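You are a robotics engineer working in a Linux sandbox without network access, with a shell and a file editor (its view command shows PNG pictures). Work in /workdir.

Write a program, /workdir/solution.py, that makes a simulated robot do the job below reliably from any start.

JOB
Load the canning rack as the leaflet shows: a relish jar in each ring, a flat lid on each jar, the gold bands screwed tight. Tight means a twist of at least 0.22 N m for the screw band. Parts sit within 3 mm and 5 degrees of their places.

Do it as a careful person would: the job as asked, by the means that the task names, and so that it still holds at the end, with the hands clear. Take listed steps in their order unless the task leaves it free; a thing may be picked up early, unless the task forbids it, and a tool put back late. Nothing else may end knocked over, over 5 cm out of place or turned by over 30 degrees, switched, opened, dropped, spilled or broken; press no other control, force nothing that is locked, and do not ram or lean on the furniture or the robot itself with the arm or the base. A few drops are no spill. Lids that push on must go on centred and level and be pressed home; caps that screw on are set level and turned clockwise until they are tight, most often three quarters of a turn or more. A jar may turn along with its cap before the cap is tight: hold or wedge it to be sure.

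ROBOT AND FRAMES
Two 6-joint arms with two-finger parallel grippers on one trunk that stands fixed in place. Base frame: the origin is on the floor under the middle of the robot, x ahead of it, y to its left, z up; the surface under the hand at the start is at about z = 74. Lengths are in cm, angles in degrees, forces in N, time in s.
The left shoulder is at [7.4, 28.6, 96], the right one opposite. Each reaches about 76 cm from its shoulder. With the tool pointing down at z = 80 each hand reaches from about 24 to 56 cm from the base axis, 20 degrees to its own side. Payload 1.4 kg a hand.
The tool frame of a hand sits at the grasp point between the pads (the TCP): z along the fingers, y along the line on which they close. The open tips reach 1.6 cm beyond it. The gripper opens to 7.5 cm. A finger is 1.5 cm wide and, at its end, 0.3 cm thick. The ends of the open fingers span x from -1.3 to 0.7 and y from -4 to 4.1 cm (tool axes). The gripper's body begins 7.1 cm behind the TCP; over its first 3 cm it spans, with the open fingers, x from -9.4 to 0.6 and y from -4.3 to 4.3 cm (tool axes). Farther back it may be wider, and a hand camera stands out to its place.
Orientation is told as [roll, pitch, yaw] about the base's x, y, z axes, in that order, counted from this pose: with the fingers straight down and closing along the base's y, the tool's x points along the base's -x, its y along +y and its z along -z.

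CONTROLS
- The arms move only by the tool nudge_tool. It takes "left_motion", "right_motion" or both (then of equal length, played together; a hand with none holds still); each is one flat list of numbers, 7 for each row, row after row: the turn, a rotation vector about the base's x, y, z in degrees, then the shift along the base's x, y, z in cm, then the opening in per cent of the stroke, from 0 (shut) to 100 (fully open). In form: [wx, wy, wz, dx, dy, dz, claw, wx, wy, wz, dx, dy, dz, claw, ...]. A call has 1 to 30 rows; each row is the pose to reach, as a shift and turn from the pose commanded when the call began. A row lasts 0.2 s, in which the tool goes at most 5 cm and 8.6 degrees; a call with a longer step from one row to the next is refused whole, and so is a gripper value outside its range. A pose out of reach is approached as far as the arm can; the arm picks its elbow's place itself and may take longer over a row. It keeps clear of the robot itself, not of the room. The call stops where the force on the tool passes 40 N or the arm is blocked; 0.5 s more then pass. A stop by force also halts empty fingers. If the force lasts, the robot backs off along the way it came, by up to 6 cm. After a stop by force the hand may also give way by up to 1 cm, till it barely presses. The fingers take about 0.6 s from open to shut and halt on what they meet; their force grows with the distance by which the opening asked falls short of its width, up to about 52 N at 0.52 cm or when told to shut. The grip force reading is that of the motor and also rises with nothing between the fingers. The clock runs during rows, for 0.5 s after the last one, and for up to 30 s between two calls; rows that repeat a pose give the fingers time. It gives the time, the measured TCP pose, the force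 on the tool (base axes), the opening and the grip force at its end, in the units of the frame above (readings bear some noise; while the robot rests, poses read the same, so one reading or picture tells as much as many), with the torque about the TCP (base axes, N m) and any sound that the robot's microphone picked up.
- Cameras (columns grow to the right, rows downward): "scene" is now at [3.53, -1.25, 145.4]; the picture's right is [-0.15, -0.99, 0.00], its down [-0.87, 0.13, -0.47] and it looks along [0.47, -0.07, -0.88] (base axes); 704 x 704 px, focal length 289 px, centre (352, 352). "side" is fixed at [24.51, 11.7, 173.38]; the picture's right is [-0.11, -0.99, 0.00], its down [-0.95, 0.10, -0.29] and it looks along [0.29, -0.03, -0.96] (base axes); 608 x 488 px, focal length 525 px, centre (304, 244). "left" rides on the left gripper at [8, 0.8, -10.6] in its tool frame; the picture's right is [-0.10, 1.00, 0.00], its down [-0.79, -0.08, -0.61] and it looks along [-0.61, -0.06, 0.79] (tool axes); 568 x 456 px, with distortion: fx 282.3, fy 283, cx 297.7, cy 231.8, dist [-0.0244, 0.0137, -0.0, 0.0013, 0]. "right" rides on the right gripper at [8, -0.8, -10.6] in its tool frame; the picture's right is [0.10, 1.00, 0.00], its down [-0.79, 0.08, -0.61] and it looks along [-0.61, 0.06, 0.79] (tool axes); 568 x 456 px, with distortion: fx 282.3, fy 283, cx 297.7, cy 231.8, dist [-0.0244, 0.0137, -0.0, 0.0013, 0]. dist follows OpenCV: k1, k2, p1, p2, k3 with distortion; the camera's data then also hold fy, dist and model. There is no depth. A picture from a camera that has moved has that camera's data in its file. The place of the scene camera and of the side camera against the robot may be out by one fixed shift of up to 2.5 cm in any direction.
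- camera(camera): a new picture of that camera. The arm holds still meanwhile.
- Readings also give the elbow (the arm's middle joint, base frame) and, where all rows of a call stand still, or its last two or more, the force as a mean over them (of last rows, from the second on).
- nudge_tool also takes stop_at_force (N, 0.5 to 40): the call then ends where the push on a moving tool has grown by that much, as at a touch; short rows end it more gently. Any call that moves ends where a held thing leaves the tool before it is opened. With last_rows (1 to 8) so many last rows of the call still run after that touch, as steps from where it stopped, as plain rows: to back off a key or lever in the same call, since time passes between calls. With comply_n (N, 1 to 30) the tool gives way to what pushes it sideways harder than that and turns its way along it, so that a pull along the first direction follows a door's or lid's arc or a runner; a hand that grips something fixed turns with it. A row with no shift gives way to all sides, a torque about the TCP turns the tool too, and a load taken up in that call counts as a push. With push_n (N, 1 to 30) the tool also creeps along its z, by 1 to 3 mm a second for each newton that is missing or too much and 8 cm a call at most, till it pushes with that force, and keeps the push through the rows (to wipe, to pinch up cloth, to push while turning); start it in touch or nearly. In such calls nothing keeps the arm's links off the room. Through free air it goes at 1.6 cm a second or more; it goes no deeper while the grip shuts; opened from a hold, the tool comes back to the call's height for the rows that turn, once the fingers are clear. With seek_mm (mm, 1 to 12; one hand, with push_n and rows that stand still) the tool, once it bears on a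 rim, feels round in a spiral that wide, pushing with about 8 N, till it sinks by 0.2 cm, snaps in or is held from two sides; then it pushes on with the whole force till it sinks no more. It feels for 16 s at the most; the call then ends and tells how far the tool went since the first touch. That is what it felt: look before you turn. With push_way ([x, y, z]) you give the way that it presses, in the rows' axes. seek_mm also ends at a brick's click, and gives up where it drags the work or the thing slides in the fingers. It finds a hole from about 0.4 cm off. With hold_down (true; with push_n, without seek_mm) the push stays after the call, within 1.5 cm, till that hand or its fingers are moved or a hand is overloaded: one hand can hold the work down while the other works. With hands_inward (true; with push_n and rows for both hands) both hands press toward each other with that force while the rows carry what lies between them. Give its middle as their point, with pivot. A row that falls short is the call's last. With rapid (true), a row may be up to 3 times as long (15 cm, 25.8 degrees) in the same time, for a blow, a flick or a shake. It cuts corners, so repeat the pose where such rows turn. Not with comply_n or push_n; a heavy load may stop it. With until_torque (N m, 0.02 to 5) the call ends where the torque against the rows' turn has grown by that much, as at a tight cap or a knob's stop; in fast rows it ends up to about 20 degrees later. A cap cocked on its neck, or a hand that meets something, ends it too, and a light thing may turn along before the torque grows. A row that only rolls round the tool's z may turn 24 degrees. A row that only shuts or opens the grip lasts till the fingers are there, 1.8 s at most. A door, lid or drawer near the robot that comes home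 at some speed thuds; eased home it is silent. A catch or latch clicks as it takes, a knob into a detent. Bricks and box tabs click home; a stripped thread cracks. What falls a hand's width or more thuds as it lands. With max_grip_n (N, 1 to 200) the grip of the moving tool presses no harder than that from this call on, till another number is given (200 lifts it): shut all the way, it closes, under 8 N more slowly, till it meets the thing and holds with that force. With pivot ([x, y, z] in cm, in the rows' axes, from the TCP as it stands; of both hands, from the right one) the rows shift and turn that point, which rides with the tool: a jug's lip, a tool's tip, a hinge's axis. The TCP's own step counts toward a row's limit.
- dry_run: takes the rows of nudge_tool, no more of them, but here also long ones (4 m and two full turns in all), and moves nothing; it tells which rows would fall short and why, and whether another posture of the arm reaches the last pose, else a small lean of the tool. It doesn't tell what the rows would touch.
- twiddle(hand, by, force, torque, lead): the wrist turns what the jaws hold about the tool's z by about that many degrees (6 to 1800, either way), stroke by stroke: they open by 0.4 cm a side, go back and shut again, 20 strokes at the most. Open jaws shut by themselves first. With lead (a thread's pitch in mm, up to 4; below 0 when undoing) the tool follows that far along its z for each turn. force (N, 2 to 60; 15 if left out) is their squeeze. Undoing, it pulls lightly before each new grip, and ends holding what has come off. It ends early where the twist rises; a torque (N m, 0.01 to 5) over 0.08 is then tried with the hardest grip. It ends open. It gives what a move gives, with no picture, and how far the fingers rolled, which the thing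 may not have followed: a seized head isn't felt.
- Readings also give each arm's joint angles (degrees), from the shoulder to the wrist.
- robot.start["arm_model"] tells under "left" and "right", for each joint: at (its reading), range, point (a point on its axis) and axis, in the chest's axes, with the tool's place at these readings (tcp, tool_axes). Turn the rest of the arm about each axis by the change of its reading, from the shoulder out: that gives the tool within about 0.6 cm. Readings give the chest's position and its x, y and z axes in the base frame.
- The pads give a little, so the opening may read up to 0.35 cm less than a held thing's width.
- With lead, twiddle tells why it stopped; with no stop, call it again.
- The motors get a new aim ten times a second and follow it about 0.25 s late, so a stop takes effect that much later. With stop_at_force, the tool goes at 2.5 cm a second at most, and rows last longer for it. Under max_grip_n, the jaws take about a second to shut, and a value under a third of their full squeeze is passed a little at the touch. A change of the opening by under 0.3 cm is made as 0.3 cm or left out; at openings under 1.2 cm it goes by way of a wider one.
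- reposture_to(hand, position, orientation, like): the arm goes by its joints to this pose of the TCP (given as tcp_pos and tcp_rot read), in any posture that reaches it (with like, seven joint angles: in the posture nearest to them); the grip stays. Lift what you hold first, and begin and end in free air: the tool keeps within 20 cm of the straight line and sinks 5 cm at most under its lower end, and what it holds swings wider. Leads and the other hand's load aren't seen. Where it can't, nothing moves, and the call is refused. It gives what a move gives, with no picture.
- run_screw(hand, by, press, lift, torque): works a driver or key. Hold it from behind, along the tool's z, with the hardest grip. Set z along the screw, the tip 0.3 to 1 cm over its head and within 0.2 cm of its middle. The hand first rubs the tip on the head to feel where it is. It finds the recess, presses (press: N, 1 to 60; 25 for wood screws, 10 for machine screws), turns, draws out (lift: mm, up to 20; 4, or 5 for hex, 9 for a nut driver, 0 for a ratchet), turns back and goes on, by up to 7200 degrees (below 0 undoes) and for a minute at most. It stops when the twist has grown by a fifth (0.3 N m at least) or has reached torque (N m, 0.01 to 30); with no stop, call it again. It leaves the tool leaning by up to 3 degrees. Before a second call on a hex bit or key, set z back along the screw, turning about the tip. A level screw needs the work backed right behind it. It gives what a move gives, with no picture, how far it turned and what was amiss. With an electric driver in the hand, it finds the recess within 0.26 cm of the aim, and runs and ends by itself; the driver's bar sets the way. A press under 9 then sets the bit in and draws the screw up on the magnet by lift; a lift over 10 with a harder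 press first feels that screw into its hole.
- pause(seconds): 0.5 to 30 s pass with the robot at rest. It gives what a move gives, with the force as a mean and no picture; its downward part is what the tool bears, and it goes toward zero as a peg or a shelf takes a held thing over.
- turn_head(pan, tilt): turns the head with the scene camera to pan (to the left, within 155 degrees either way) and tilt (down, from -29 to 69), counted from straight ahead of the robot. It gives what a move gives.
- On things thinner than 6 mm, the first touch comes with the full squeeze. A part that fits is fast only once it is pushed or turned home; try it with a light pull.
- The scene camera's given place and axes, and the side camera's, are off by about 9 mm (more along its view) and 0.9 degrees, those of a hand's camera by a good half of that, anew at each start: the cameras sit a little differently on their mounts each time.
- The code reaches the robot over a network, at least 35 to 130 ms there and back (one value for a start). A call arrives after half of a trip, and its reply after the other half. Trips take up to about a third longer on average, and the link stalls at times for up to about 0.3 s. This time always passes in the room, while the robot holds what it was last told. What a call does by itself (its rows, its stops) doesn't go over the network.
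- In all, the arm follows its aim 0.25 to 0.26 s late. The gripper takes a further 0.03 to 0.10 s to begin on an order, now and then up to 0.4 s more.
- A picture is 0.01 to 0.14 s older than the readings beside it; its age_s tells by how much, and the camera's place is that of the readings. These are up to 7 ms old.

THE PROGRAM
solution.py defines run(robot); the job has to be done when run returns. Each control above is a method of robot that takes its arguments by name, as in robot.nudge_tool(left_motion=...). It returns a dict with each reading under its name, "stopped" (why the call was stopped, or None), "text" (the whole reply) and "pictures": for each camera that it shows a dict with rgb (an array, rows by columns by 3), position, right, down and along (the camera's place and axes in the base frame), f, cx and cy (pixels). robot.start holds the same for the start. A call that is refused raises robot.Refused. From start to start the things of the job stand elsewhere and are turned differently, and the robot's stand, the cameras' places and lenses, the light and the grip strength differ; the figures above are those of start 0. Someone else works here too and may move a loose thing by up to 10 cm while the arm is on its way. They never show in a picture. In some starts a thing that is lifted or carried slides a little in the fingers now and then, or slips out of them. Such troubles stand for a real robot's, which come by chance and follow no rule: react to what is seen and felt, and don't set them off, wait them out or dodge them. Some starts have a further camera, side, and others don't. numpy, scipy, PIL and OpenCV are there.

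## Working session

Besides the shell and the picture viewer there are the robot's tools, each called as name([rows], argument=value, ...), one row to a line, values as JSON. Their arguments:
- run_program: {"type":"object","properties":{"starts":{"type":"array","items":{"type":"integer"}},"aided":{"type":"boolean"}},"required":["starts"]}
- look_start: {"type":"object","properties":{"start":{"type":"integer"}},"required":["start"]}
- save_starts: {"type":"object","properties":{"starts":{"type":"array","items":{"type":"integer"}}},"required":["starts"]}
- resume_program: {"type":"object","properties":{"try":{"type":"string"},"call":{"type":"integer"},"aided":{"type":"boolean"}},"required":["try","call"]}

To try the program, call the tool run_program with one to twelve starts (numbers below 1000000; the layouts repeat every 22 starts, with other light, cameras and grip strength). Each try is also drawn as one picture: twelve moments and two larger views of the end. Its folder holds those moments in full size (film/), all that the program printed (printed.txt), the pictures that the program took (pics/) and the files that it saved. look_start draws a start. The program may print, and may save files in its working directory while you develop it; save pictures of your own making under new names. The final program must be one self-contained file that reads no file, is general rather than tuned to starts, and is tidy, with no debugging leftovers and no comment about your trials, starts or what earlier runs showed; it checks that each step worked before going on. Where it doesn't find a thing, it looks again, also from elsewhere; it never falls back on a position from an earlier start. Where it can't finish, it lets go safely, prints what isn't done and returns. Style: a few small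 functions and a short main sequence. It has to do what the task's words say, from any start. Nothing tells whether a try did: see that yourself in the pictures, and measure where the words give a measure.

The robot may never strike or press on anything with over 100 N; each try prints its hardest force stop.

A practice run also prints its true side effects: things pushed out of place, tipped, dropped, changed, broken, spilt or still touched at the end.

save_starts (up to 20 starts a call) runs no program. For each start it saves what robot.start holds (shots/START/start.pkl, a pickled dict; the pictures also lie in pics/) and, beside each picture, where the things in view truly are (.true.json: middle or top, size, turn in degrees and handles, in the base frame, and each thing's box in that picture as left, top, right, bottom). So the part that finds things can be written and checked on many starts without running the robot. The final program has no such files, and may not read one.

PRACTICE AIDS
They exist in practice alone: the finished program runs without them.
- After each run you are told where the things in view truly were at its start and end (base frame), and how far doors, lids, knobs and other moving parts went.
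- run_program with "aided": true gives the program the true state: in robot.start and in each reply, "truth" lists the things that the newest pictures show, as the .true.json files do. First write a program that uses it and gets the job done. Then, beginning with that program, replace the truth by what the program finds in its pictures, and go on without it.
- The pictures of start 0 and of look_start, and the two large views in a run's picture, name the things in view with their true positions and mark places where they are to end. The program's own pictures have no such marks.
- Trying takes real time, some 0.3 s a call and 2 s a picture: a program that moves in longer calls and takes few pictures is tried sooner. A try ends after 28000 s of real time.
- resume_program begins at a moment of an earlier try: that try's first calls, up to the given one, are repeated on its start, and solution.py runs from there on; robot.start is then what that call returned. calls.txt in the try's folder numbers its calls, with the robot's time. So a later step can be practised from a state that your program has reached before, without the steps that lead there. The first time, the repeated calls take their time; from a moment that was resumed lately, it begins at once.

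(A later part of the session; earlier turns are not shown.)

```bash
cd /workdir; cat src/g_skills.py | sed -n 340,670p
```

```text
        let_go(arm, BAND.claw)
    raise Trouble("the lid does not lie on its jar")


def feel_for_neck(arm, foot):
    """Lifts the band, sets it down at foot and stirs it there, pressing down; it would not slide far under the press."""
    start, axes = arm.goal
    point = foot - axes @ arm.load[1]
    arm.follow([(np.r_[start[:2], point[2] + 0.5], axes), (point + UP * 0.5, axes), (point, axes)], speed=2)
    steps = [*circle(8), circle(8)[0], 0]
    arm.follow([(point + step * 0.26, axes) for step in steps], speed=1.5, rest=2, press=0.95 / arm.give())
    return lag(arm) < -0.45


def start_band(arm, guess):
    """Tries the band on spot after spot about the middle of the lid till it drops over the neck; returns its seat."""
    angles = itertools.count(0, 137.5)
    for spread in (0.08, 0.12, 0.09, 0.14):
        foot = line_up(arm, guess, 1.75)
        if any(feel_for_neck(arm, foot + spin(next(angles)) @ [spread * count ** 0.5, 0, 1.25]) for count in range(8)):
            return foot
        guess = foot + UP * lag(arm)
    raise Trouble("the band does not go over the neck of its jar")


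def seat_band(arm, bench, ring, plan):
    """Sets the band on its jar and runs it down the thread, stroke by stroke."""
    start, end = plan.heading, stroke(arm, bench, bench.ring(ring) + UP * SEAT["band"], plan.pitch)[-1]
    foot = start_band(arm, bring_over(arm, bench, ring, plan))
    grip, arm.load = BAND._replace(pad=arm.load[1], height=0), None
    for turned in np.arange(0, 600, start - end):
        level = foot + UP * max(0.5 - turned / 900, 0)
        if turned:
            arm.jaws(BAND.claw)
            grip = BAND
            swing(arm, level, grip, plan.pitch, end, start, speed=15)
            arm.settle(0.15)
            shut(arm, grip)
        arm.move(hand_at(level, grip, arm.goal[1]), speed=2, press=5)
        swing(arm, level, grip, plan.pitch, start, end, speed=15, press=5)
        arm.move(arm.goal[0])
    let_go(arm, BAND.claw)
    view = arm.look()
    if refit(view, "band", foot + UP * 0.4, 0.8, 0.5)[2] > seat_on_jar(view, "band", foot)[2] + 0.7:
        raise Trouble("the band has not gone down")


def load_next(head, arms, bench):
    """Takes the next part to its place on the rack, or nearer if it is out of easy reach."""
    kind = KINDS[min(bench.held)]
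    if not bench.loose[kind]:
        survey(head, arms, bench, kind)
    seats = {ring: ways_to_seat(arms, bench, kind, ring) for ring in range(4) if bench.held[ring] == min(bench.held)}
    for ring in seats:
        far = min(span(bench.ring(ring), arm.shoulder) for arm in arms) > 58
        if not seats[ring] or far and kind != "jar" and bench.slides < 2:
            return slide_rack(arms, bench, *place_to_tighten(arms, bench, ring))
    index, plan, ring = next_move(arms, bench, kind, seats)
    arm = plan.arm
    park(arms[arms[0] is arm], bench)
    foot = find_again(bench, kind, bench.loose[kind][index], plan)
    plan, seat = plan_for(arm, bench, kind, foot, ring)
    pick_up(bench, kind, foot, plan)
    if seat is None:
        return set_down(arm, bench)
    bench.focus = ring
    {"jar": seat_jar, "lid": seat_lid, "band": seat_band}[kind](arm, bench, ring, seat)
    bench.held[ring], bench.focus = bench.held[ring] + 1, None


# ---------------------------------------------------------------- tightening

def face_band(bench, plan, guess):
    """Looks over the other jars at a band and stands off it with the open hand; returns where it sits."""
    arm, (point, axes) = plan.arm, stand_off(plan, guess)
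    arm.jaws(plan.grip.claw)
    travel(arm, bench, point + UP * 5, axes, rest=3)
    foot = refit(arm.look(), "band", guess, 1.5)
    arm.move(*stand_off(plan, foot), speed=6)
    return foot


def face_jar(bench, plan, guess):
    """Brings the open hand in from far back to stand off a closed jar; returns where that stands."""
    arm, (point, axes) = plan.arm, stand_off(plan, guess)
    backs, turns = point - np.outer([6.5, 4.5, 2.5, 0], axes[:, 2]), np.array([axes] * 4)
    free = np.minimum(arm.reaches(backs, turns), bench.clearance(backs, turns, plan.grip.claw, guess) - 0.5) > 0
    arm.jaws(plan.grip.claw)
    travel(arm, bench, backs[np.argmax(free | [0, 0, 0, 1])], axes)
    arm.move(point, speed=6, rest=2)
    arm.settle(0.25)
    return refit(arm.look(), "closed", guess, 1.5, 0.4)


def twist_band(plan, foot):
    """One short stroke on a band, step by step; returns the twist met, or None if the jaws shut on the other hand."""
    arm, headings, twist = plan.arm, plan.heading + np.array([6.5, 4.5, 1.5, -1.5, -4.5]), None
    swing(arm, foot, TURN, plan.pitch, plan.heading + wrap(heading_of(arm.goal[1]) - plan.heading), headings[0], speed=4)
    swing(arm, foot, TURN, plan.pitch, *headings[:2], speed=2, rest=2)
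    idle = arm.twist
    arm.jaws(0, TURN.force)
    if arm.width < TURN.width - 0.4:
        raise Trouble("the turning hand has no proper hold")
    if arm.width < TURN.width + 0.25:
        for start, end in zip(headings[1:], headings[2:]):
            swing(arm, foot, TURN, plan.pitch, start, end, speed=2, rest=2)
            twist = arm.twist - idle
            if twist > TIGHT:
                break
    arm.jaws(TURN.claw)
    return twist


def tighten(bench, ring, hold, turn):
    """One hand holds the jar while the other, facing it, turns the band till two strokes in a row find it tight."""
    park(turn.arm, bench)
    view_rack(hold.arm, bench)
    park(hold.arm, bench)
    band = face_band(bench, turn, bench.ring(ring) + UP * SEAT["band"])
    grasp(hold, face_jar(bench, hold, bench.ring(ring)))
    approach(turn, band)
    firm = 0
    for _ in range(50):
        twist = twist_band(turn, band)
        if twist is None:
            band = band - spin(turn.heading) @ [0.22, 0, 0]
        else:
            firm = firm + 1 if twist > TIGHT else 0
        if firm == 2:
            break
    for plan in (turn, hold):
        let_go(plan.arm, plan.grip.claw)
        park(plan.arm, bench)
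    if firm < 2:
        raise Trouble("the band does not get tight")


def view_rack(arm, bench):
    """A picture of the rack from above, from which its pose is taken."""
    pitch = np.interp(span(bench.centre, arm.shoulder), [50, 62], [12, 25])
    for swing in (0, 45, -45, 90):
        view = look_down(arm, bench, bench.centre, arm.bearing(bench.centre) + swing * arm.side, pitch, 26)
        if bench.sight(view):
            return view
    raise Trouble("the rack is not where it should be")


def slide_rack(arms, bench, centre, yaw):
    """Slides the rack by a handle toward a pose, as far as one hold takes it; aims beyond, since the arm gives."""
    bench.slides += 1
    centre = centre + (centre - bench.centre) * [1, 1, 0] * 1.3 / max(span(centre, bench.centre), 2)
    plan, end, route = way_to_slide(arms, route_to(bench, centre, yaw))
    arm, facing = plan.arm, plan.heading - bench.yaw
    park(arms[arms[0] is arm], bench)
    arm.jaws(HANDLE.claw)
    view_rack(arm, bench)
    if span(bench.centre, route[0].centre) > 2.5:
        raise Trouble("the rack has moved")
    plan = plan._replace(heading=bench.yaw + facing)
    travel(arm, bench, *stand_off(plan, bench.handle(end)))
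    arm.settle(0.2)
    grasp(plan, bench.handle(end))
    turns = [aim(stop.yaw + facing, plan.pitch) for stop in route]
    try:
        arm.follow([(hand_at(stop.handle(end), HANDLE, axes), axes) for stop, axes in zip(route, turns)][1:], speed=3, rest=2)
        arm.settle(0.6, 5)
    finally:
        point, axes = arm.pose
        bench.yaw += wrap(heading_of(axes) - facing - bench.yaw)
        bench.centre = bench.centre + (point + axes @ HANDLE.pad - bench.handle(end)) * [1, 1, 0]
    arm.relax()
    let_go(arm, HANDLE.claw)
    view_rack(arm, bench)
    park(arm, bench)


def tighten_next(arms, bench):
    """Tightens the band that the hands get at best; if they get at none, slides the rack to where they do."""
    ways = {ring: way_to_tighten(arms, bench, ring) for ring in range(4) if bench.held[ring] == 3}
    ring = min(ways, key=lambda ring: ways[ring][0].cost)
    if ways[ring][0].cost > 11:
        farthest = max(ways, key=lambda ring: sum(span(bench.ring(ring), arm.shoulder) for arm in arms))
        return slide_rack(arms, bench, *place_to_tighten(arms, bench, farthest))
    tighten(bench, ring, *ways[ring])
    bench.held[ring], bench.slides = 4, 0


# ---------------------------------------------------------------- the job

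def prepare(head, arms):
    """Clears the view, finds the rack and learns the errors of the arms and the head."""
    for arm in arms:
        arm.move(PARK * [1, arm.side, 1], aim(0, 10), speed=18)
    centre, yaw = learn_arms(arms, Bench(*head.find_rack()))
    view, seen = head.find_rack()
    if span(centre, seen) > 7:
        raise Trouble("the rack has moved")
    head.error = centre - seen
    view.point += head.error
    return Bench(view, centre, yaw)


def take_up(arms, bench, plans):
    """The easiest of some plans, with its jaws open and the other hand out of the way."""
    plan = cheapest(plans.values())
    if not plan.arm:
        raise Trouble("no hand can get at the jar")
    park(arms[arms[0] is plan.arm], bench)
    plan.arm.jaws(plan.grip.claw)
    return plan


def shift_jar(arms, bench, top, shift):
    """Grips a closed jar by its band and shifts it a little, in a shrinking spiral so that friction leaves no bias."""
    plan = take_up(arms, bench, ways_to_hold(arms, bench, top, [BAND]))
    arm = plan.arm
    travel(arm, bench, *stand_off(plan, top), rest=2)
    arm.settle(0.25)
    grasp(plan, refit(arm.look(), "band", top, 1.5))
    point, axes = arm.goal
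    spiral = np.tile(circle(8), (3, 1)) * np.linspace(0.45, 0, 24)[:, None]
    arm.follow([(point + shift + step, axes) for step in spiral], speed=1.2, rest=2)
    arm.settle(0.08)
    let_go(arm, BAND.claw)


def centre_jars(arms, bench):
    """Sees to it that each jar stands in the middle of its ring; what one shift misses by is added to the next."""
    extras = {}
    for within in (0.19, 0.19, 0.2, 0.22, 0.24):
        arm = nearest_arm(arms, bench)
        arm.jaws(100)
        view = view_rack(arm, bench)
        places = {ring: bench.ring(ring) + UP * SEAT["band"] for ring in range(4)}
        misses = {ring: place - refit_level(view, "band", place, 0.6) for ring, place in places.items()}
        astray = [ring for ring in misses if np.linalg.norm(misses[ring]) > within]
        if not astray:
            return
        for ring in astray:
            extras[ring] = extras[ring] + 0.7 * misses[ring] if ring in extras else 0
            shift_jar(arms, bench, places[ring] - misses[ring], misses[ring] + extras[ring])
    print("a jar may stand against its ring")


def read_ring(arm, bench, ring):
    """How many of jar, lid and band a ring holds, seen from above, and where the band lies if there is one."""
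    foot = bench.ring(ring)
    view = look_down(arm, bench, foot + UP * SEAT["lid"], arm.bearing(foot), 15, 16)
    bands = np.vstack([grid(foot + UP * (SEAT["band"] + lift), 1, 0.2) for lift in (0, 0.6, 1.2)])
    places = grid(foot, 0.8, 0.2), grid(foot + UP * SEAT["lid"], 2, 0.2), bands
    scores = [likeness(view, kind, centres) for kind, centres in zip(KINDS, places)]
    jar, lid, band = (score.max() > SHOWN[kind] for kind, score in zip(KINDS, scores))
    if band:
        return 3, fit(view, "band", bands[np.argmax(scores[2])], 0.5, 0.5)[0]
    return int(jar) + int(jar and (lid or not uncovered(view, foot + UP * SEAT["lid"]))), None


def mend_ring(arms, bench, ring):
    """Sees what a ring holds, takes off a band that only rests on top, and centres a bare lid."""
    bench.held[ring], band = read_ring(nearest_arm(arms, bench), bench, ring)
    if bench.held[ring] == 3 and band[2] > PLATE + SEAT["band"] + 0.85:
        plan = take_up(arms, bench, ways_to_hold(arms, bench, band, [BAND]))
        pick_up(bench, "band", band, plan)
        set_down(plan.arm, bench)
        bench.held[ring], _ = read_ring(nearest_arm(arms, bench), bench, ring)
    if bench.held[ring] == 2:
        plan, lid = take_up(arms, bench, ways_to_seat(arms, bench, "lid", ring)), bench.ring(ring) + UP * SEAT["lid"]
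        travel(plan.arm, bench, *stand_off(plan, lid), rest=3)
        centre_lid(bench, lid, plan)


def clear_hands(arms, bench):
    """Puts down what is held and takes the hands away."""
    for arm in sorted(arms, key=lambda arm: -arm.pose[0][2]):
        arm.relax()
        if arm.load and arm.width > 4:
            arm.hop()
            set_down(arm, bench)
        elif span(arm.goal[0], PARK * [1, arm.side, 1]) > 3:
            arm.jaws(min(arm.width / 0.075 + 25, 94))
            arm.load = None
            arm.hop()
        park(arm, bench)


def recover(head, arms, bench):
    """After trouble: frees the hands and sees how things stand."""
    clear_hands(arms, bench)
    view_rack(nearest_arm(arms, bench), bench)
    if bench.focus is not None:
        mend_ring(arms, bench, bench.focus)
        bench.focus = None
    if min(bench.held) < 3:
        survey(head, arms, bench, KINDS[min(bench.held)])


def work(head, arms, bench):
    """Does what is left of the job."""
    for _ in range(40):
        centre, yaw = bench.home
        if min(bench.held) < 3:
            load_next(head, arms, bench)
        elif min(bench.held) < 4:
            tighten_next(arms, bench)
        elif bench.slides < 4 and (span(centre, bench.centre) > 3.5 or abs(wrap(yaw - bench.yaw)) > 20):
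            slide_rack(arms, bench, centre, yaw)
        else:
            centre_jars(arms, bench)
            return clear_hands(arms, bench)
    raise Trouble("the work makes no headway")


def run(robot):
    head, arms, bench = Head(robot), [Arm(robot, name) for name in SIDE], None
    for _ in range(20):
        try:
            if bench:
                recover(head, arms, bench)
            bench = bench or prepare(head, arms)
            return work(head, arms, bench)
        except (Trouble, robot.Refused) as trouble:
            print(trouble)
    if bench:
        with contextlib.suppress(Trouble, robot.Refused):
            clear_hands(arms, bench)
    for ring, stage in enumerate(bench.held if bench else [0] * 4):
        print(f"not done in ring {ring + 1}:", ", ".join((*KINDS, "tightening", "last check")[stage:]))
```

```bash
cd /workdir; sed -n 215,302p runs/049_start207/out.txt | sed 's/ rack \[.*//; s/  */ /g; s/\[ /[/g; s/ \]/]/g' | cut -c1-170
```

```text
332 swing 160 miss [-0. -0.09 -0.19] tw0.05 jar [0.12 -0.12 0.] y89 t0 lid [0. 0. -0.] y4 t0 band [0. 0. 0.1] y-146 t0
336 shut w5.72 trim[0.17 0.12 0.16]
338 swing 160 miss [-0.04 -0.1 -0.02] tw0.05 jar [0.12 -0.12 0.] y-23 t0 lid [0. 0. -0.] y-109 t0 band [0. -0.1 0.] y54 t0
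342 fit#71 band moved [-0.06 0.01 -0.43] s0.87 err [-1.54 -0.16 -0.05] t0
342 fit#71 body moved [0.83 -0.67 0.04] s0.47 err [-0.65 -0.84 0.02] t0
342 SEATED jar [0.12 -0.12 0.] y-24 t0 lid [0. 0. -0.] y-110 t0 band [0. 0. 0.] y54 t0
342 STEP [3, 2, 3, 3]
342 NEXT band [58.25 9. 74.] l p45 h-52 c2.1 ring 1
346 note#72 b(58,8)1.5 [0, 0, 1]
346 plan l p45 h-53 c3.4 -> l p45 h30 c5.3
348 fit#73 band moved [0.08 -0. -0.07] s0.81 err [-1.33 -0.47 -0.07] t0
350 shut w5.72 trim[0. 0. 0.]
353 sight#74 True err [-1.58 -0.18 0.] -0.3
353 fit#74 lid moved [0. 0.24 0.] s0.64 err [-1.43 0.07 -0.09] t3
353 relish 0.06
353 over: held [0.57 -0.03 1.79] target-ring [0. 0.24 6.7]
353 line_up lag-0.02
356 fit#75 band moved [-0.13 -0.04 0.] s0.62 err [-1.34 0.18 -0.05] t0
356 fit#75 body moved [0.06 -0.29 0.01] s0.48 err [-1.57 -0.02 0.01] t0
360 fit#76 band moved [-0.11 -0.02 -0.] s0.61 err [-1.24 0.23 0.03] t0
360 fit#76 body moved [0.05 0.05 0.06] s0.45 err [-1.52 0.03 0.06] t0
363 fit#77 band moved [-0.06 -0. -0.01] s0.64 err [-1.26 0.24 -0.05] t0
363 fit#77 body moved [-0.01 -0.03 0.01] s0.47 err [-1.53 0. 0.01] t0
363 lined jar [0.02 -0.18 0.] y-122 t0 lid [-0.2 0.2 0.1] y21 t3 band [-0.1 -0.2 1.8] y166 t0
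365 felt lag0.03 r0 jar [0.02 -0.18 0.] y-122 t0 lid [-0.2 0.3 0.2] y21 t0 band [-0.3 -0.1 1.4] y166 t0
367 felt lag0.06 r0 jar [0.02 -0.18 0.] y-122 t0 lid [-0.3 0.4 0.2] y21 t0 band [-0.4 0.1 1.4] y166 t0
369 felt lag0.04 r0 jar [0.02 -0.18 0.] y-122 t0 lid [-0.3 0.4 0.2] y21 t1 band [-0.3 -0.1 1.4] y166 t1
371 felt lag0.03 r0 jar [0.02 -0.18 0.] y-122 t0 lid [-0.3 0.6 0.2] y21 t1 band [-0.2 0.1 1.4] y166 t1
373 felt lag0.03 r0 jar [0.02 -0.18 0.] y-122 t0 lid [-0.5 0.7 0.2] y21 t1 band [-0.5 0. 1.4] y166 t1
375 felt lag0.06 r0 jar [0.02 -0.18 0.] y-122 t0 lid [-0.5 0.9 0.2] y22 t1 band [-0.2 -0.2 1.4] y166 t1
377 felt lag0.05 r0 jar [0.02 -0.18 0.] y-122 t0 lid [-0.5 1. 0.2] y22 t1 band [-0.3 0. 1.4] y166 t1
379 felt lag0.06 r0 jar [0.02 -0.18 0.] y-122 t0 lid [-0.6 1. 0.2] y21 t0 band [-0.4 -0.2 1.4] y166 t1
379 line_up lag0.06
383 fit#78 band moved [0.01 0.01 0.] s0.63 err [-1.16 0.24 -0.1] t0
383 fit#78 body moved [0.08 0.08 -0.05] s0.46 err [-1.45 0.08 0.02] t0
385 fit#79 band moved [0. -0.02 0.] s0.63 err [-1.12 0.29 -0.02] t0
385 fit#79 body moved [0.02 0.03 -0.04] s0.48 err [-1.43 0.11 0.03] t0
385 lined jar [0.02 -0.18 0.] y-122 t0 lid [-0.6 1. 0.2] y22 t0 band [-0.3 -0.3 1.7] y166 t0
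387 felt lag0.05 r0 jar [0.02 -0.18 0.] y-122 t0 lid [-0.5 1.1 0.2] y22 t0 band [-0.1 -0.1 1.4] y166 t0
389 felt lag0.01 r0 jar [0.02 -0.18 0.] y-122 t0 lid [-0.6 1.3 0.2] y22 t0 band [-0.3 0.1 1.4] y166 t0
391 felt lag0.07 r0 jar [0.02 -0.18 0.] y-122 t0 lid [-0.6 1.4 0.2] y22 t0 band [-0.1 -0.2 1.4] y166 t0
393 felt lag0.03 r0 jar [0.02 -0.18 0.] y-122 t0 lid [-0.4 1.4 0.2] y22 t0 band [0. 0.1 1.4] y166 t0
395 felt lag0.01 r0 jar [0.02 -0.18 0.] y-122 t0 lid [-0.5 1.4 0.2] y22 t0 band [-0.2 -0.1 1.4] y166 t0
397 felt lag0.04 r0 jar [0.02 -0.18 0.] y-122 t0 lid [-0.5 1.5 0.2] y22 t0 band [0.1 -0.1 1.4] y166 t0
399 felt lag0.05 r0 jar [0.02 -0.18 0.] y-122 t0 lid [-0.6 1.6 0.2] y23 t0 band [-0.2 0.3 1.4] y166 t0
401 felt lag0.05 r0 jar [0.02 -0.18 0.] y-122 t0 lid [-0.7 1.6 0.2] y22 t0 band [-0.1 -0.3 1.4] y166 t0
401 line_up lag0.05
406 fit#80 band moved [-0.02 0.01 -0.] s0.67 err [-1.17 0.27 -0.09] t0
406 fit#80 body moved [-0.05 -0.07 -0.04] s0.44 err [-1.48 0.05 0.04] t0
408 fit#81 band moved [0.02 0.03 -0.01] s0.66 err [-1.19 0.21 -0.09] t0
408 fit#81 body moved [-0.04 -0.03 -0.04] s0.45 err [-1.52 0.01 0.04] t0
410 fit#82 band moved [0.02 0.03 -0.01] s0.67 err [-1.24 0.16 -0.1] t0
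410 fit#82 body moved [-0.07 -0.02 -0.08] s0.46 err [-1.59 -0. 0.] t0
412 fit#83 band moved [0.01 0.02 -0.01] s0.66 err [-1.25 0.13 -0.08] t0
412 fit#83 body moved [-0. -0.03 -0.05] s0.45 err [-1.59 -0.03 0.03] t0
414 fit#84 band moved [0.02 0.03 -0.01] s0.67 err [-1.28 0.13 -0.09] t0
414 fit#84 body moved [-0. 0. -0.07] s0.45 err [-1.59 -0.03 0.01] t0
414 lined jar [0.02 -0.18 0.] y-122 t0 lid [-0.8 1.7 0.2] y22 t0 band [-0.1 -0.1 1.9] y166 t0
416 felt lag0.03 r0 jar [0.02 -0.18 0.] y-122 t0 lid [-0.9 1.9 0.2] y22 t0 band [-0.3 -0.1 1.4] y166 t1
418 felt lag0.05 r0 jar [0.02 -0.18 0.] y-122 t0 lid [-1. 2. 0.2] y22 t0 band [-0.4 -0.2 1.4] y166 t0
420 felt lag0.03 r0 jar [0.02 -0.18 0.] y-122 t0 lid [-1. 2.1 0.2] y22 t0 band [-0.2 -0.3 1.4] y166 t1
422 felt lag0.05 r0 jar [0.02 -0.18 0.] y-122 t0 lid [-1.1 2.4 0.2] y22 t0 band [-0.3 0.1 1.4] y166 t1
424 felt lag0.04 r0 jar [0.02 -0.18 0.] y-122 t0 lid [-1.4 3.8 0.2] y5 t1 band [-0.5 -0.3 1.4] y166 t1
426 felt lag-0.24 r0 jar [0.02 -0.18 0.] y-122 t0 band [-0.2 -0.2 1.1] y166 t1
428 felt lag-0.22 r0 jar [0.02 -0.18 0.] y-122 t0 band [-0.6 -0.1 1.1] y166 t0
430 felt lag-0.22 r0 jar [0.02 -0.18 0.] y-122 t0 band [-0.3 -0.4 1.1] y166 t1
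430 line_up lag-0.22
433 fit#85 band moved [0.02 0.01 -0.] s0.69 err [-1.08 0.33 -0.04] t0
433 fit#85 body moved [0.16 0.14 0.18] s0.46 err [-1.43 0.11 -0.03] t0
433 lined jar [0.02 -0.18 0.] y-122 t0 band [-0.4 -0.3 1.6] y166 t0
435 felt lag-0.18 r0 jar [0.02 -0.08 0.] y-122 t0 band [-0.3 -0.4 1.1] y166 t0
437 felt lag-0.19 r0 jar [0.02 -0.08 0.] y-122 t0 band [-0.3 -0.3 1.1] y166 t0
439 felt lag-0.21 r0 jar [0.02 -0.08 0.] y-122 t0 band [-0.1 -0.3 1.1] y166 t0
441 felt lag-0.55 r0 jar [-0.18 0.02 0.] y-121 t0 band [-0.1 0. 0.8] y166 t1
441 started lag-0.55 jar [-0.18 0.02 0.] y-121 t0 band [-0.1 0. 0.8] y166 t1
443 swing 160 miss [-0.48 -0.02 -0.25] tw0.05 jar [0.02 0.22 0.1] y-147 t1 band [0.1 0. 0.4] y6 t1
447 shut w5.72 trim[0.06 -0.15 0.2]
449 swing 160 miss [-0.22 0. -0.16] tw0.01 jar [0.22 0.02 0.] y-173 t0 band [0. 0. 0.2] y-155 t0
453 shut w5.68 trim[0.06 -0.15 0.2]
455 swing 160 miss [-0.21 0.01 -0.11] tw0.05 jar [0.22 0.02 0.] y179 t0 band [0. 0. 0.1] y44 t0
460 shut w5.64 trim[0.01 -0.04 0.11]
462 swing 160 miss [-0.31 0.07 -0.1] tw0.04 jar [0.12 0.22 0.] y21 t0 band [0. -0.1 0.] y-117 t0
466 fit#86 band moved [-0.37 0.02 -0.38] s0.86 err [-1.9 -0.16 -0.01] t0
466 fit#86 body moved [-0.29 0.13 -0.06] s0.31 err [-1.82 -0.06 -0.09] t0
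466 SEATED jar [0.12 0.12 0.] y21 t0 band [0. 0. 0.] y-117 t0
466 STEP [3, 3, 3, 3]
466 TIGHTEN 0 l p61 h-96 c8.4 r p53 h84 c0.0
468 sight#87 True err [-1.47 -0.11 -0.07] 0.1
```

```bash
cd /workdir; grep -a "STEP\|TROUBLE\|SLIDE\|slide" runs/049_start216/out.txt | cut -c1-130 | awk '{printf "%s | ", $0} END {print ""}' | cut -c1-5000
```

```text
28 STEP [0, 0, 0, 0] | 44 STEP [0, 0, 1, 0] | 49 TROUBLE the jar is not where it should be @ ['work', 'load_next', 'pick_up', 'refit'] | 58 STEP [0, 0, 1, 0] | 63 TROUBLE the jar is not where it was @ ['work', 'load_next', 'find_again'] | 72 STEP [0, 0, 1, 0] | 88 STEP [0, 0, 1, 1] | 103 STEP [0, 1, 1, 1] | 117 STEP [1, 1, 1, 1] | 142 STEP [1, 1, 2, 1] | 172 STEP [1, 1, 2, 2] | 195 STEP [1, 2, 2, 2] | 211 STEP [1, 2, 2, 2] | 237 STEP [2, 2, 2, 2] | 284 STEP [2, 2, 3, 2] | 326 STEP [2, 2, 3, 3] | 397 STEP [2, 3, 3, 3] | 413 STEP [2, 3, 3, 3] | 429 STEP [2, 3, 3, 3] | 445 STEP [2, 3, 3, 3] | 461 STEP [2, 3, 3, 3] | 480 STEP [2, 3, 3, 3] | 499 STEP [2, 3, 3, 3] | 518 STEP [2, 3, 3, 3] | 534 STEP [2, 3, 3, 3] | 550 STEP [2, 3, 3, 3] | 566 STEP [2, 3, 3, 3] | 581 STEP [2, 3, 3, 3] | 598 STEP [2, 3, 3, 3] | 615 STEP [2, 3, 3, 3] | 632 STEP [2, 3, 3, 3] | 649 STEP [2, 3, 3, 3] | 664 STEP [2, 3, 3, 3] | 680 STEP [2, 3, 3, 3] | 698 STEP [2, 3, 3, 3] | 716 STEP [2, 3, 3, 3] | 733 STEP [2, 3, 3, 3] | 750 STEP [2, 3, 3, 3] | 768 STEP [2, 3, 3, 3] | 786 STEP [2, 3, 3, 3] | 804 STEP [2, 3, 3, 3] | 822 STEP [2, 3, 3, 3] | 841 STEP [2, 3, 3, 3] | 860 STEP [2, 3, 3, 3] | 875 STEP [2, 3, 3, 3] | 894 TROUBLE the work makes no headway @ ['work'] | 903 STEP [2, 3, 3, 3] | 921 STEP [2, 3, 3, 3] | 938 STEP [2, 3, 3, 3] | 954 STEP [2, 3, 3, 3] | 969 STEP [2, 3, 3, 3] | 988 STEP [2, 3, 3, 3] | 1009 STEP [2, 3, 3, 3] | 1023 STEP [2, 3, 3, 3] | 1042 STEP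 [2, 3, 3, 3] | 1061 STEP [2, 3, 3, 3] | 1079 STEP [2, 3, 3, 3] | 1093 STEP [2, 3, 3, 3] | 1110 STEP [2, 3, 3, 3] | 1128 STEP [2, 3, 3, 3] | 1142 STEP [2, 3, 3, 3] | 1160 STEP [2, 3, 3, 3] | 1179 STEP [2, 3, 3, 3] | 1197 STEP [2, 3, 3, 3] | 1215 STEP [2, 3, 3, 3] | 1232 STEP [2, 3, 3, 3] | 1251 STEP [2, 3, 3, 3] | 1269 STEP [2, 3, 3, 3] | 1287 STEP [2, 3, 3, 3] | 1308 STEP [2, 3, 3, 3] | 1326 STEP [2, 3, 3, 3] | 1344 STEP [2, 3, 3, 3] | 1363 STEP [2, 3, 3, 3] | 1381 STEP [2, 3, 3, 3] | 1401 STEP [2, 3, 3, 3] | 1419 STEP [2, 3, 3, 3] | 1437 STEP [2, 3, 3, 3] | 1453 STEP [2, 3, 3, 3] | 1471 STEP [2, 3, 3, 3] | 
```

```bash
cd /workdir; sed -n 108,133p runs/049_start207/out.txt | sed 's/ rack \[.*//; s/  */ /g; s/\[ /[/g; s/ \]/]/g' | cut -c1-170; echo; grep -an "^\(39[7-9]\|4[0-6][0-9]\) " runs/049_start216/out.txt | sed 's/ rack \[.*//; s/  */ /g; s/\[ /[/g; s/ \]/]/g' | cut -c1-150 | head -40
```

```text
170 relish 0.03
170 SEATED jar [0.02 -0.18 0.] y-122 t0 lid [-0.2 0.3 0.1] y21 t3
170 STEP [1, 2, 2, 2]
170 NEXT lid [27.89 -24.36 76.2] r p20 h94 c5.1 ring 0
173 note#47 l(28,-24)1.8 [0, 1, 4]
173 plan r p20 h-66 c5.1 -> r p20 h111 c4.1
175 fit#48 lid moved [-0.1 0.07 0.09] s0.96 err [-1.84 -0.24 0.04] t0
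177 shut w4.92 trim[0. 0. 0.]
180 sight#49 True err [-1.6 -0.02 -0.08] -0.1
180 fit#49 jar moved [0.13 -0.13 0.] s0.54 err [-1.59 -0.01 -0.08] t0
180 over: held [0.25 -0.05 1.25] target-ring [0.13 -0.13 7.65]
180 line_up lag-0.15
184 fit#50 lid moved [0. -0. 0.] s0.71 err [-1.42 -0.19 -0.] t1
184 fit#50 body moved [0.11 -0.13 0.09] s0.45 err [-1.48 -0.14 0.01] t0
188 fit#51 lid moved [-0.01 0.02 -0.02] s0.71 err [-1.43 -0.19 -0.1] t0
188 fit#51 body moved [-0.01 -0.07 0.07] s0.45 err [-1.48 -0.21 -0.01] t0
191 fit#52 lid moved [-0.01 0.02 -0.01] s0.72 err [-1.42 -0.16 -0.02] t0
191 fit#52 body moved [0.06 0.02 0.13] s0.46 err [-1.42 -0.19 0.05] t0
191 lined jar [0.12 -0.12 0.] y163 t0 lid [-0.1 0.1 0.8] y78 t0
194 fit#53 body moved [0.01 0.07 -0.05] s0.50 err [-1.41 -0.12 -0.] t0
194 fit#53 lid moved [0.07 -0.16 -0.] s0.80 err [-1.34 -0.18 -0.] t0
194 relish 0.03
194 SEATED jar [0.12 -0.12 0.] y163 t0 lid [0. -0.1 -0.] y78 t0
194 STEP [2, 2, 2, 2]
194 NEXT band [53.19 -18.77 74.] r p20 h13 c0.0 ring 2
197 note#54 b(53,-19)1.8 b(62,-20)1.9 [0, 0, 4]

258:397 fit#87 band moved [0.21 0.08 -0.46] s0.83 err [0.28 0.43 -0.02] t0
259:397 fit#87 body moved [0.25 0.11 -0.12] s0.45 err [0.32 0.46 -0.08] t0
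260:397 SEATED jar [0.02 0.02 0.] y36 t0 lid [0. 0. -0.] y-176 t0 band [0. 0. 0.] y17 t0
261:397 STEP [2, 3, 3, 3]
262:397 NEXT band [55. -23.17 73.99] r p20 h8 c0.0 ring 0
263:400 note#88 b(55,-23)0.6 [0, 0, 1]
264:400 plan r p20 h8 c0.0 -> None
265:402 fit#89 band moved [0.21 0.02 -0.3] s0.88 err [0.59 0.54 -0.3] t0
266:404 shut w5.66 trim[0. 0. 0.]
267:405 SETDOWN [58. -23. 74.] 7.666804261814177
268:413 STEP [2, 3, 3, 3]
269:413 NEXT band [58. -23. 74.] r p20 h8 c0.0 ring 0
270:416 note#90 b(58,-23)0.8 [0, 0, 1]
271:416 plan r p20 h8 c0.0 -> None
272:418 fit#91 band moved [0.2 -0.19 -0.27] s0.90 err [0.57 0.52 -0.28] t0
273:421 shut w5.63 trim[0.1 0.04 0.08]
274:422 SETDOWN [58. -23. 74.] 7.666804261814177
275:429 STEP [2, 3, 3, 3]
276:429 NEXT band [58. -23. 74.] r p20 h8 c0.0 ring 0
277:432 note#92 b(58,-23)0.8 [0, 0, 1]
278:432 plan r p20 h8 c0.0 -> None
279:434 fit#93 band moved [0.18 -0.13 -0.28] s0.88 err [0.62 0.56 -0.3] t0
280:436 shut w5.68 trim[0. 0. 0.]
281:437 SETDOWN [58. -23. 74.] 7.666804261814177
282:445 STEP [2, 3, 3, 3]
283:445 NEXT band [58. -23. 74.] r p20 h8 c0.0 ring 0
284:448 note#94 b(58,-23)0.8 [0, 0, 1]
285:448 plan r p20 h8 c0.0 -> None
286:450 fit#95 band moved [0.18 -0.19 -0.29] s0.89 err [0.62 0.53 -0.3] t0
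287:452 shut w5.66 trim[0. 0. 0.]
288:453 SETDOWN [58. -23. 74.] 7.666804261814177
289:461 STEP [2, 3, 3, 3]
290:461 NEXT band [58. -23. 74.] r p20 h8 c0.0 ring 0
291:464 note#96 b(58,-23)0.9 [0, 0, 1]
292:464 plan r p20 h8 c0.0 -> None
293:466 fit#97 band moved [0.21 -0.16 -0.28] s0.90 err [0.65 0.58 -0.3] t0
```

```bash
cd /workdir; cat src/f_plan.py
```

```text
# ---------------------------------------------------------------- choosing grips

Grip = collections.namedtuple("Grip", "pad height claw force width")
Plan = collections.namedtuple("Plan", "cost arm grip pitch heading")
BODY = Grip((-0.2, 0, 0.7), 4.7, 100, 200, 5.82)
NECK = Grip((0.2, 0, 1.2), 7.3, 96, 200, 5.2)
PINCH = Grip((0.2, 0, 1.6), 7.3, 96, 200, 5.1)
LID = Grip((0.25, 0, 1.25), 0.15, 84, 16, 5.05)
RIM = Grip((0.1, 0, 1.0), 0.1, 100, 5, 5.25)
BAND = Grip((0.2, 0, 1.1), 0.8, 94, 36, 5.7)
HOLD = Grip((-0.38, 0, 1.58), 4.55, 94, 200, 5.82)
TURN = Grip((-0.38, 0, 1.75), 1.1, 92, 200, 5.7)
HANDLE = Grip((-0.6, 0, -0.2), 4.3, 45, 200, 0.3)
GRIPS = {"jar": (BODY, NECK, PINCH), "lid": (LID,), "band": (BAND,)}
SEAT = {"jar": 0, "lid": 7.65, "band": 6.7}
PITCHES = np.array([0, 4, 8, 14, 20, 25, 30, 35, 40, 45, 49, 53, 58, 63, 68, 72, 75])
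SWINGS = np.arange(-100, 101, 10)
FACING_PITCHES = ((63, 50), (61, 53), (65, 48))
STAND_OFF = 4.5


def hand_at(foot, grip, axes):
    return foot + UP * grip.height - axes @ grip.pad


def hidden(camera, foot):
    """Whether the robot's ledge hides a part from a camera."""
    share = (LEDGE[0] - camera[..., 0]) / np.maximum(foot[0] - 2.5 - camera[..., 0], 0.1)
    return (share > 0) & (camera[..., 2] + share * (foot[2] - camera[..., 2]) < LEDGE[1])


def efforts(arm, bench, foot, grip, headings, pitch, drop=0):
    """For each heading, how awkward it is to hold a part there; infinite where the hand cannot."""
    axes = aim(headings, pitch)
    points = hand_at(foot, grip, axes)
    before = points - axes[..., 2] * STAND_OFF
    spare = np.min([arm.reaches(stop, axes, grip.claw) for stop in (points, before, points + UP * drop)], axis=0)
    gap = np.zeros(len(points))
    if spare.max() > 0:
        gaps = [bench.clearance(stop[spare > 0], axes[spare > 0], grip.claw, foot) for stop in (points, before)]
        gap[spare > 0] = np.minimum(*gaps)
    cost = 0.012 * abs(wrap(headings - arm.bearing(foot))) + 0.05 * abs(pitch - 20) + 2 * hidden(before + axes @ arm.mount, foot)
    return np.where(gap > 0.3, cost + 5 * np.maximum(1.5 - gap, 0) + 0.7 * np.maximum(2.5 - spare, 0), np.inf)


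def ways_to_hold(arms, bench, foot, grips):
    """The easiest heading for each arm, grip and pitch that can hold a part at foot; what has failed there costs more."""
    plans, foot = {}, np.maximum(foot, [LEDGE[0] + 1, -np.inf, 0])
    for arm, grip, pitch in itertools.product(arms, grips, PITCHES):
        costs = efforts(arm, bench, foot, grip, arm.bearing(foot) + SWINGS, pitch) + 4 * grips.index(grip) ** 2
        for place, plan in bench.failures:
            if plan.arm is arm and span(place, foot) < 2:
                costs += 3 * (abs(plan.pitch - pitch) < 6) + 3 * (abs(wrap(arm.bearing(foot) + SWINGS - plan.heading)) < 25)
        if np.isfinite(costs.min()):
            plans[arm, grip, pitch] = Plan(costs.min(), arm, grip, pitch, arm.bearing(foot) + SWINGS[np.argmin(costs)])
    return plans


def ways_to_stand_up(arms, bench, foot, heading, tilt):
    """For each arm, height on the jar and pitch against it, how to hold a fallen jar round its body."""
    plans = {}
    for arm, height, pitch in itertools.product(arms, (3.3, 4, 4.7), (49, 53)):
        grip = BODY._replace(pad=[-0.2, 0, 1.15] - aim(0, pitch)[2] * height, height=0)
        cost, = efforts(arm, bench, foot, grip, np.array([heading]), pitch - tilt)
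        if np.isfinite(cost):
            plans[arm, height, pitch] = Plan(cost, arm, grip, pitch - tilt, heading)
    return plans


def stroke(arm, bench, foot, pitch):
    """The headings, clockwise, of the longest stroke by which this arm can turn about the top of a jar."""
    headings = arm.bearing(foot) + np.arange(90, -91, -5)
    axes = aim(headings, pitch)
    easy = np.isfinite(efforts(arm, bench, foot, BAND, headings, pitch))
    easy &= arm.reaches(hand_at(foot, BAND, axes), axes) > 1.8
    runs = [[heading for heading, _ in run] for good, run in
            itertools.groupby(zip(headings, easy), lambda pair: pair[1]) if good]
    return max(runs, key=len, default=[])


def hover(kind, pitch):
    """How high a part is held over its place for the camera to see both."""
    return 5 if kind == "jar" else np.interp(pitch, [0, 20, 35], [11, 7, 5])


def ways_to_seat(arms, bench, kind, ring):
    """For each arm and pitch, how to bring a part to a ring; lids and bands come at the start of a stroke."""
    foot, grip, plans = bench.ring(ring) + UP * SEAT[kind], GRIPS[kind][0], {}
    for arm, pitch in itertools.product(arms, PITCHES[PITCHES <= 45]):
        headings = arm.bearing(foot) + SWINGS if kind == "jar" else np.array(stroke(arm, bench, foot, pitch))
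        if len(headings) > 6:
            costs = efforts(arm, bench, foot, grip, headings, pitch, hover(kind, pitch))
            costs += 0 if kind == "jar" else 500 / (headings - headings[-1] + 1)
            if np.isfinite(costs.min()):
                plans[arm, grip, pitch] = Plan(costs.min(), arm, grip, pitch, headings[np.argmin(costs)])
    return plans


def cheapest(plans):
    return min(plans, key=lambda plan: plan.cost, default=Plan(np.inf, *[None] * 4))


def easiest_pair(picks, seats):
    """The cost, pick and seating of the easiest way that keeps one grip for both."""
    pairs = [(picks[key].cost + seats[key].cost, picks[key], seats[key]) for key in picks if key in seats]
    return min(pairs, key=lambda pair: pair[0], default=(np.inf, cheapest(picks.values()), None))


def next_move(arms, bench, kind, seats):
    """A loose part, how to pick it up and the ring it is for, hardest ring first."""
    picks = [ways_to_hold(arms, bench, foot, GRIPS[kind]) for foot in bench.loose[kind]]
    for ring in sorted(seats, key=lambda ring: -cheapest(seats[ring].values()).cost):
        pairs = [easiest_pair(plans, seats[ring]) for plans in picks]
        index = np.argmin([pair[0] for pair in pairs])
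        if pairs[index][2]:
            return index, pairs[index][1], ring
    index = np.argmin([cheapest(plans.values()).cost for plans in picks])
    if not picks[index]:
        raise Trouble(f"no hand can get at a {kind}")
    return index, cheapest(picks[index].values()), ring


def plan_for(arm, bench, kind, foot, ring):
    """How this arm picks a part up and seats it; no seating if the part has to be brought nearer first."""
    picks = ways_to_hold([arm], bench, foot, GRIPS[kind])
    if not picks:
        raise Trouble(f"the {arm.name} hand cannot get at the {kind}")
    return easiest_pair(picks, ways_to_seat([arm], bench, kind, ring))[1:]


def free_spot(bench, kind, pick):
    """A clear place on the table, within easy reach, where the hand can set down what it holds, and its heading."""
    spots, posts, ways = CELLS[::2, ::2][bench.firm[::2, ::2] > 6], bench.posts(), []
    spots = spots[(span(spots[:, None], posts[:, :3]) - posts[:, 2]).min(1) > SIZE[kind][0] + 1.5]
    aways = abs(span(spots, pick.arm.shoulder) - 52) + 0.3 * span(spots, pick.arm.goal[0])
    for spot, away in zip(spots[np.argsort(aways)[:150]], np.sort(aways)):
        headings = pick.arm.bearing(spot) + SWINGS[5:-5]
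        costs = efforts(pick.arm, bench, spot, pick.grip, headings, pick.pitch)
        ways.append((costs.min() + 0.3 * away, spot, headings[np.argmin(costs)]))
    cost, spot, heading = min(ways, key=lambda way: way[0], default=(np.inf, None, None))
    if np.isinf(cost):
        raise Trouble(f"no free place for the {kind}")
    return spot, heading


def way_to_tighten(arms, bench, ring):
    """How one hand can hold a jar while the other, facing it, turns the band: a plan for each."""
    foot, ways = bench.ring(ring), []
    for (holder, turner), (low, high) in itertools.product((arms, arms[::-1]), FACING_PITCHES):
        headings = -90 * holder.side + np.arange(-72, 73, 6)
        costs = efforts(holder, bench, foot, HOLD, headings, low) + np.max(
            [efforts(turner, bench, foot + UP * SEAT["band"], TURN, headings + 180 + turn, high) for turn in (6, -6)], 0)
        best = np.argmin(costs)
        ways.append((Plan(costs[best], holder, HOLD, low, headings[best]), Plan(0, turner, TURN, high, headings[best] + 180)))
    return min(ways, key=lambda way: way[0].cost)


def place_to_tighten(arms, bench, ring):
    """The nearest other pose of the rack around which both hands get at this ring with ease."""
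    spots = CELLS[::2, ::2][(bench.firm[::2, ::2] > 11) | (span(CELLS[::2, ::2], bench.centre) < 1.5)]
    spots = [spot + UP * (PLATE - TABLE) for spot in spots if all(span(spot, part) > 16.5 for part in bench.about())]
    moves = [move for move in itertools.product(spots, range(-165, 181, 15)) if move[1] or span(move[0], bench.centre) > 3]
    for spot, turn in sorted(moves, key=lambda move: span(move[0], bench.centre) + 0.1 * abs(move[1])):
        near, far = sorted(span(bench.moved(spot, bench.yaw + turn).ring(ring), arm.shoulder) for arm in arms)
        around = (bench.moved(spot + miss, bench.yaw + turn) for miss in circle(4) * 1.3)
        if near + far < 116 and far < 67.5 and all(way_to_tighten(arms, moved, ring)[0].cost < 10.5 for moved in around):
            return spot, bench.yaw + turn
    raise Trouble("no place where both hands reach the jar")


def route_to(bench, centre, yaw):
    """The bench at each step of sliding the rack to a pose, round what stands about."""
    turn = wrap(yaw - bench.yaw)
    shares = np.linspace(0, 1, int(max(span(centre, bench.centre) / 2, abs(turn) / 8)) + 2)
    points = bench.centre + np.outer(shares, centre - bench.centre) * [1, 1, 0]
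    for part in bench.about() * 8:
        points[1:-1] += (points[1:-1] - part) * [1, 1, 0] * np.maximum(17 / span(points[1:-1], part) - 1, 0)[:, None]
    return [bench.moved(point, bench.yaw + share * turn) for point, share in zip(points, shares)]


def way_to_slide(arms, route):
    """The grip on a handle that takes the rack farthest along a route: its plan, the handle and the stretch done."""
    ways = []
    for arm, end, facing, pitch in itertools.product(arms, (0, 180), (90, 270), (0, 10, 20, 33)):
        costs = [efforts(arm, stop, stop.handle(end), HANDLE, np.array([stop.yaw + end + facing]), pitch)[0] for stop in route]
        steps = np.argmax(np.r_[np.isinf(costs), True])
        if steps > 1:
            plan = Plan(max(costs[:steps]) - 10 * steps, arm, HANDLE, pitch, route[0].yaw + end + facing)
            ways.append((plan, end, route[:steps]))
    if not ways:
        raise Trouble("no hand can slide the rack")
    return min(ways, key=lambda way: way[0].cost)
```

```bash
cd /workdir; grep -a "STEP\|TROUBLE\|NEXT\|SLIDE\|TIGHTEN" runs/049_start201/out.txt | sed 's/ rack \[.*//; s/  */ /g; s/\[ /[/g; s/ \]/]/g; s/STEP//; s/, //g' | cut -c1-80 | awk '{printf "%s | ", $0} END {print ""}' | cut -c1-5000
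```

```text
26 TROUBLE the rack has moved @ ['prepare''learn_arms'] | 54  [0000] | 109 NEXT jar [29.08 59.7 73.99] l p4 h52 c0.8 ring 1 | 125  [0100] | 125 NEXT jar [48. 49. 74.] l p20 h84 c0.7 ring 2 | 139  [0110] | 139 NEXT jar [50.5 57.06 73.99] l p30 h-9 c1.0 ring 3 | 155  [0111] | 155 NEXT jar [52.92 70.24 74.01] l p58 h61 c5.9 ring 0 | 173  [0111] | 173 NEXT jar [46. 63. 74.] l p20 h40 c0.0 ring 0 | 188  [1111] | 188 NEXT lid [27.37 12.69 76.2] l p8 h-49 c4.5 ring 1 | 207  [1211] | 207 NEXT lid [27.69 21.33 76.21] l p14 h-52 c4.7 ring 0 | 236  [2211] | 236 NEXT lid [18.94 13.08 76.2] l p0 h-3 c7.7 ring 2 | 273  [2221] | 273 NEXT lid [19.3 21.71 76.21] l p0 h8 c8.4 ring 3 | 311  [2222] | 311 NEXT band [38.26 20.7 74.] l p8 h-16 c0.6 ring 1 | 354  [2322] | 354 NEXT band [38.75 10.03 74.] l p20 h-31 c0.0 ring 0 | 405  [3322] | 405 NEXT band [49.3 7.62 74.] l p35 h3 c1.1 ring 2 | 531  [3332] | 531 NEXT band [49.57 35.73 74.] l p20 h87 c5.1 ring 3 | 575  [3333] | 575 SLIDE l p10 h360 c-132.7 0 [32.06 41.1 74.8] 90 -> [39.53 33.6 74.8] -12 | 593  [3333] | 593 SLIDE l p20 h440 c-144.9 180 [39.02 34.38 74.8] -10 -> [42.18 30.79 74.8] -1 | 608  [3333] | 608 SLIDE l p0 h-29 c-101.1 0 [42.69 31.15 74.87] -119 -> [41.98 31. 74.87] -194 | 622  [3333] | 622 SLIDE l p20 h441 c-145.1 0 [42.8 32.17 74.79] 171 -> [41.9 30.71 74.79] 60 | 637  [3333] | 637 SLIDE l p0 h333 c-101.6 180 [42.63 30.67 74.83] 63 -> [41.98 31.01 74.83] -1 | 651  [3333] | 651 SLIDE l p20 h442 c-153.8 180 [42.56 32. 74.71] -8 -> [41.93 30.67 74.71] -12 | 667  [3333] | 667 SLIDE l p0 h-35 c-91.5 0 [42.73 30.76 74.83] -125 -> [42.05 30.98 74.83] -19 | 681  [3333] | 681 SLIDE l p20 h443 c-155.1 0 [42.8 32.3 74.75] 173 -> [41.91 30.7 74.75] 54 | 695  [3333] | 695 SLIDE l p0 h330 c-100.6 180 [42.89 30.81 74.83] 60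 -> [41.97 31.01 74.83] -1 | 710  [3333] | 710 SLIDE l p20 h438 c-145.2 180 [42.01 32.06 74.75] -12 -> [42. 30.62 74.75] -1 | 725  [3333] | 725 SLIDE l p0 h-32 c-100.2 0 [42.37 30.41 74.81] -122 -> [41.99 31.02 74.81] -1 | 740  [3333] | 740 SLIDE l p20 h438 c-145.2 0 [42.84 32.2 74.77] 168 -> [41.91 30.7 74.77] 57 | 756  [3333] | 756 SLIDE l p0 h329 c-100.5 180 [42.59 30.72 74.83] 59 -> [41.98 31.01 74.83] -1 | 770  [3333] | 770 SLIDE l p20 h438 c-145.2 180 [42.28 32.19 74.77] -12 -> [41.96 30.61 74.77]  | 784  [3333] | 784 SLIDE l p10 h-27 c-92.5 0 [42.93 30.89 74.83] -117 -> [42.01 31. 74.83] -189 | 797  [3333] | 797 SLIDE l p20 h447 c-155.0 0 [42.58 32.18 74.61] 177 -> [41.91 30.7 74.61] 58 | 811  [3333] | 811 SLIDE l p0 h333 c-101.6 180 [42.91 30.94 74.84] 63 -> [41.97 31. 74.84] -12 | 824  [3333] | 824 SLIDE l p20 h442 c-155.0 180 [42.61 32.1 74.73] -8 -> [41.9 30.72 74.73] -12 | 838  [3333] | 838 SLIDE l p0 h-31 c-100.4 0 [42.6 30.76 74.81] -121 -> [41.98 31.01 74.81] -19 | 851  [3333] | 851 SLIDE l p20 h439 c-145.2 0 [42.58 32.34 74.81] 169 -> [41.96 30.62 74.81] 57 | 866  [3333] | 866 SLIDE l p0 h330 c-100.6 180 [42.53 30.61 74.82] 60 -> [41.98 31.01 74.82] -1 | 881  [3333] | 881 SLIDE l p20 h439 c-145.2 180 [42.47 31.96 74.77] -11 -> [41.91 30.7 74.77] - | 895  [3333] | 895 SLIDE l p0 h-27 c-101.4 0 [42.71 30.84 74.81] -117 -> [41.98 31. 74.81] -192 | 908  [3333] | 908 SLIDE l p20 h443 c-154.9 0 [42.59 32.5 74.77] 173 -> [41.95 30.63 74.77] 54 | 922  [3333] | 922 SLIDE l p0 h330 c-100.6 180 [42.73 30.68 74.84] 60 -> [41.98 31.01 74.84] -1 | 935  [3333] | 935 SLIDE l p20 h439 c-145.2 180 [42.07 32.13 74.79] -11 -> [41.98 30.6 74.79] - | 952  [3333] | 952 SLIDE l p0 h-27 c-101.5 0 [43.03 30.84 74.83] -117 -> [41.97 31. 74.83] -192 | 965 TROUBLE the work makes no headway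 @ ['work'] | 969  [3333] | 969 SLIDE l p20 h442 c-155.0 0 [42.62 32.12 74.7] 172 -> [41.9 30.72 74.7] 54 | 984  [3333] | 984 SLIDE l p10 h328 c-92.3 180 [42.62 30.79 74.81] 58 -> [42.04 30.99 74.81] -1 | 998  [3333] | 998 SLIDE l p20 h444 c-155.1 180 [42.1 32.24 74.69] -6 -> [41.97 30.63 74.69] -1 | 1012  [3333] | 1012 SLIDE l p0 h-29 c-100.9 0 [42.5 30.72 74.85] -119 -> [41.98 31.01 74.85] -1 | 1026  [3333] | 1026 SLIDE l p20 h441 c-145.1 0 [42.53 32.51 74.79] 171 -> [41.99 30.57 74.79] 6 | 1042  [3333] | 1042 SLIDE l p0 h333 c-101.5 180 [42.67 30.61 74.8] 63 -> [41.98 31.01 74.8] -12 | 1056  [3333] | 1056 TIGHTEN 2 r p65 h108 c10.8 l p48 h288 c0.0 | 1095  [3343] | 1095 SLIDE l p20 h442 c-154.1 180 [41.86 32.33 74.71] -8 -> [42.04 30.6 74.71] - | 1110  [3343] | 1110 SLIDE l p10 h-33 c-92.1 0 [42.8 30.8 74.81] -123 -> [42.06 30.99 74.81] -19 | 1124  [3343] | 1124 SLIDE l p20 h444 c-85.1 0 [42.35 32.44 74.73] 174 -> [41.77 30.06 74.73] 11 | 1137  [3343] | 1137 TIGHTEN 1 r p65 h108 c9.8 l p48 h288 c0.0 | 1171  [3443] | 1171 SLIDE l p0 h391 c-100.7 0 [42.5 31.52 74.72] 121 -> [42.07 31.07 74.72] 200 | 1186  [3443] | 1186 TIGHTEN 0 r p65 h108 c8.9 l p48 h288 c0.0 | 1218  [4443] | 1218 SLIDE l p20 h-73 c-105.2 0 [42.52 30.57 74.69] -163 -> [41.66 31.28 74.69]  | 1231  [4443] | 1231 TIGHTEN 3 r p65 h108 c9.5 l p48 h288 c0.0 | 1271 SLIDE l p20 h359 c-123.1 180 [42.22 31.03 74.71] -91 -> [
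```

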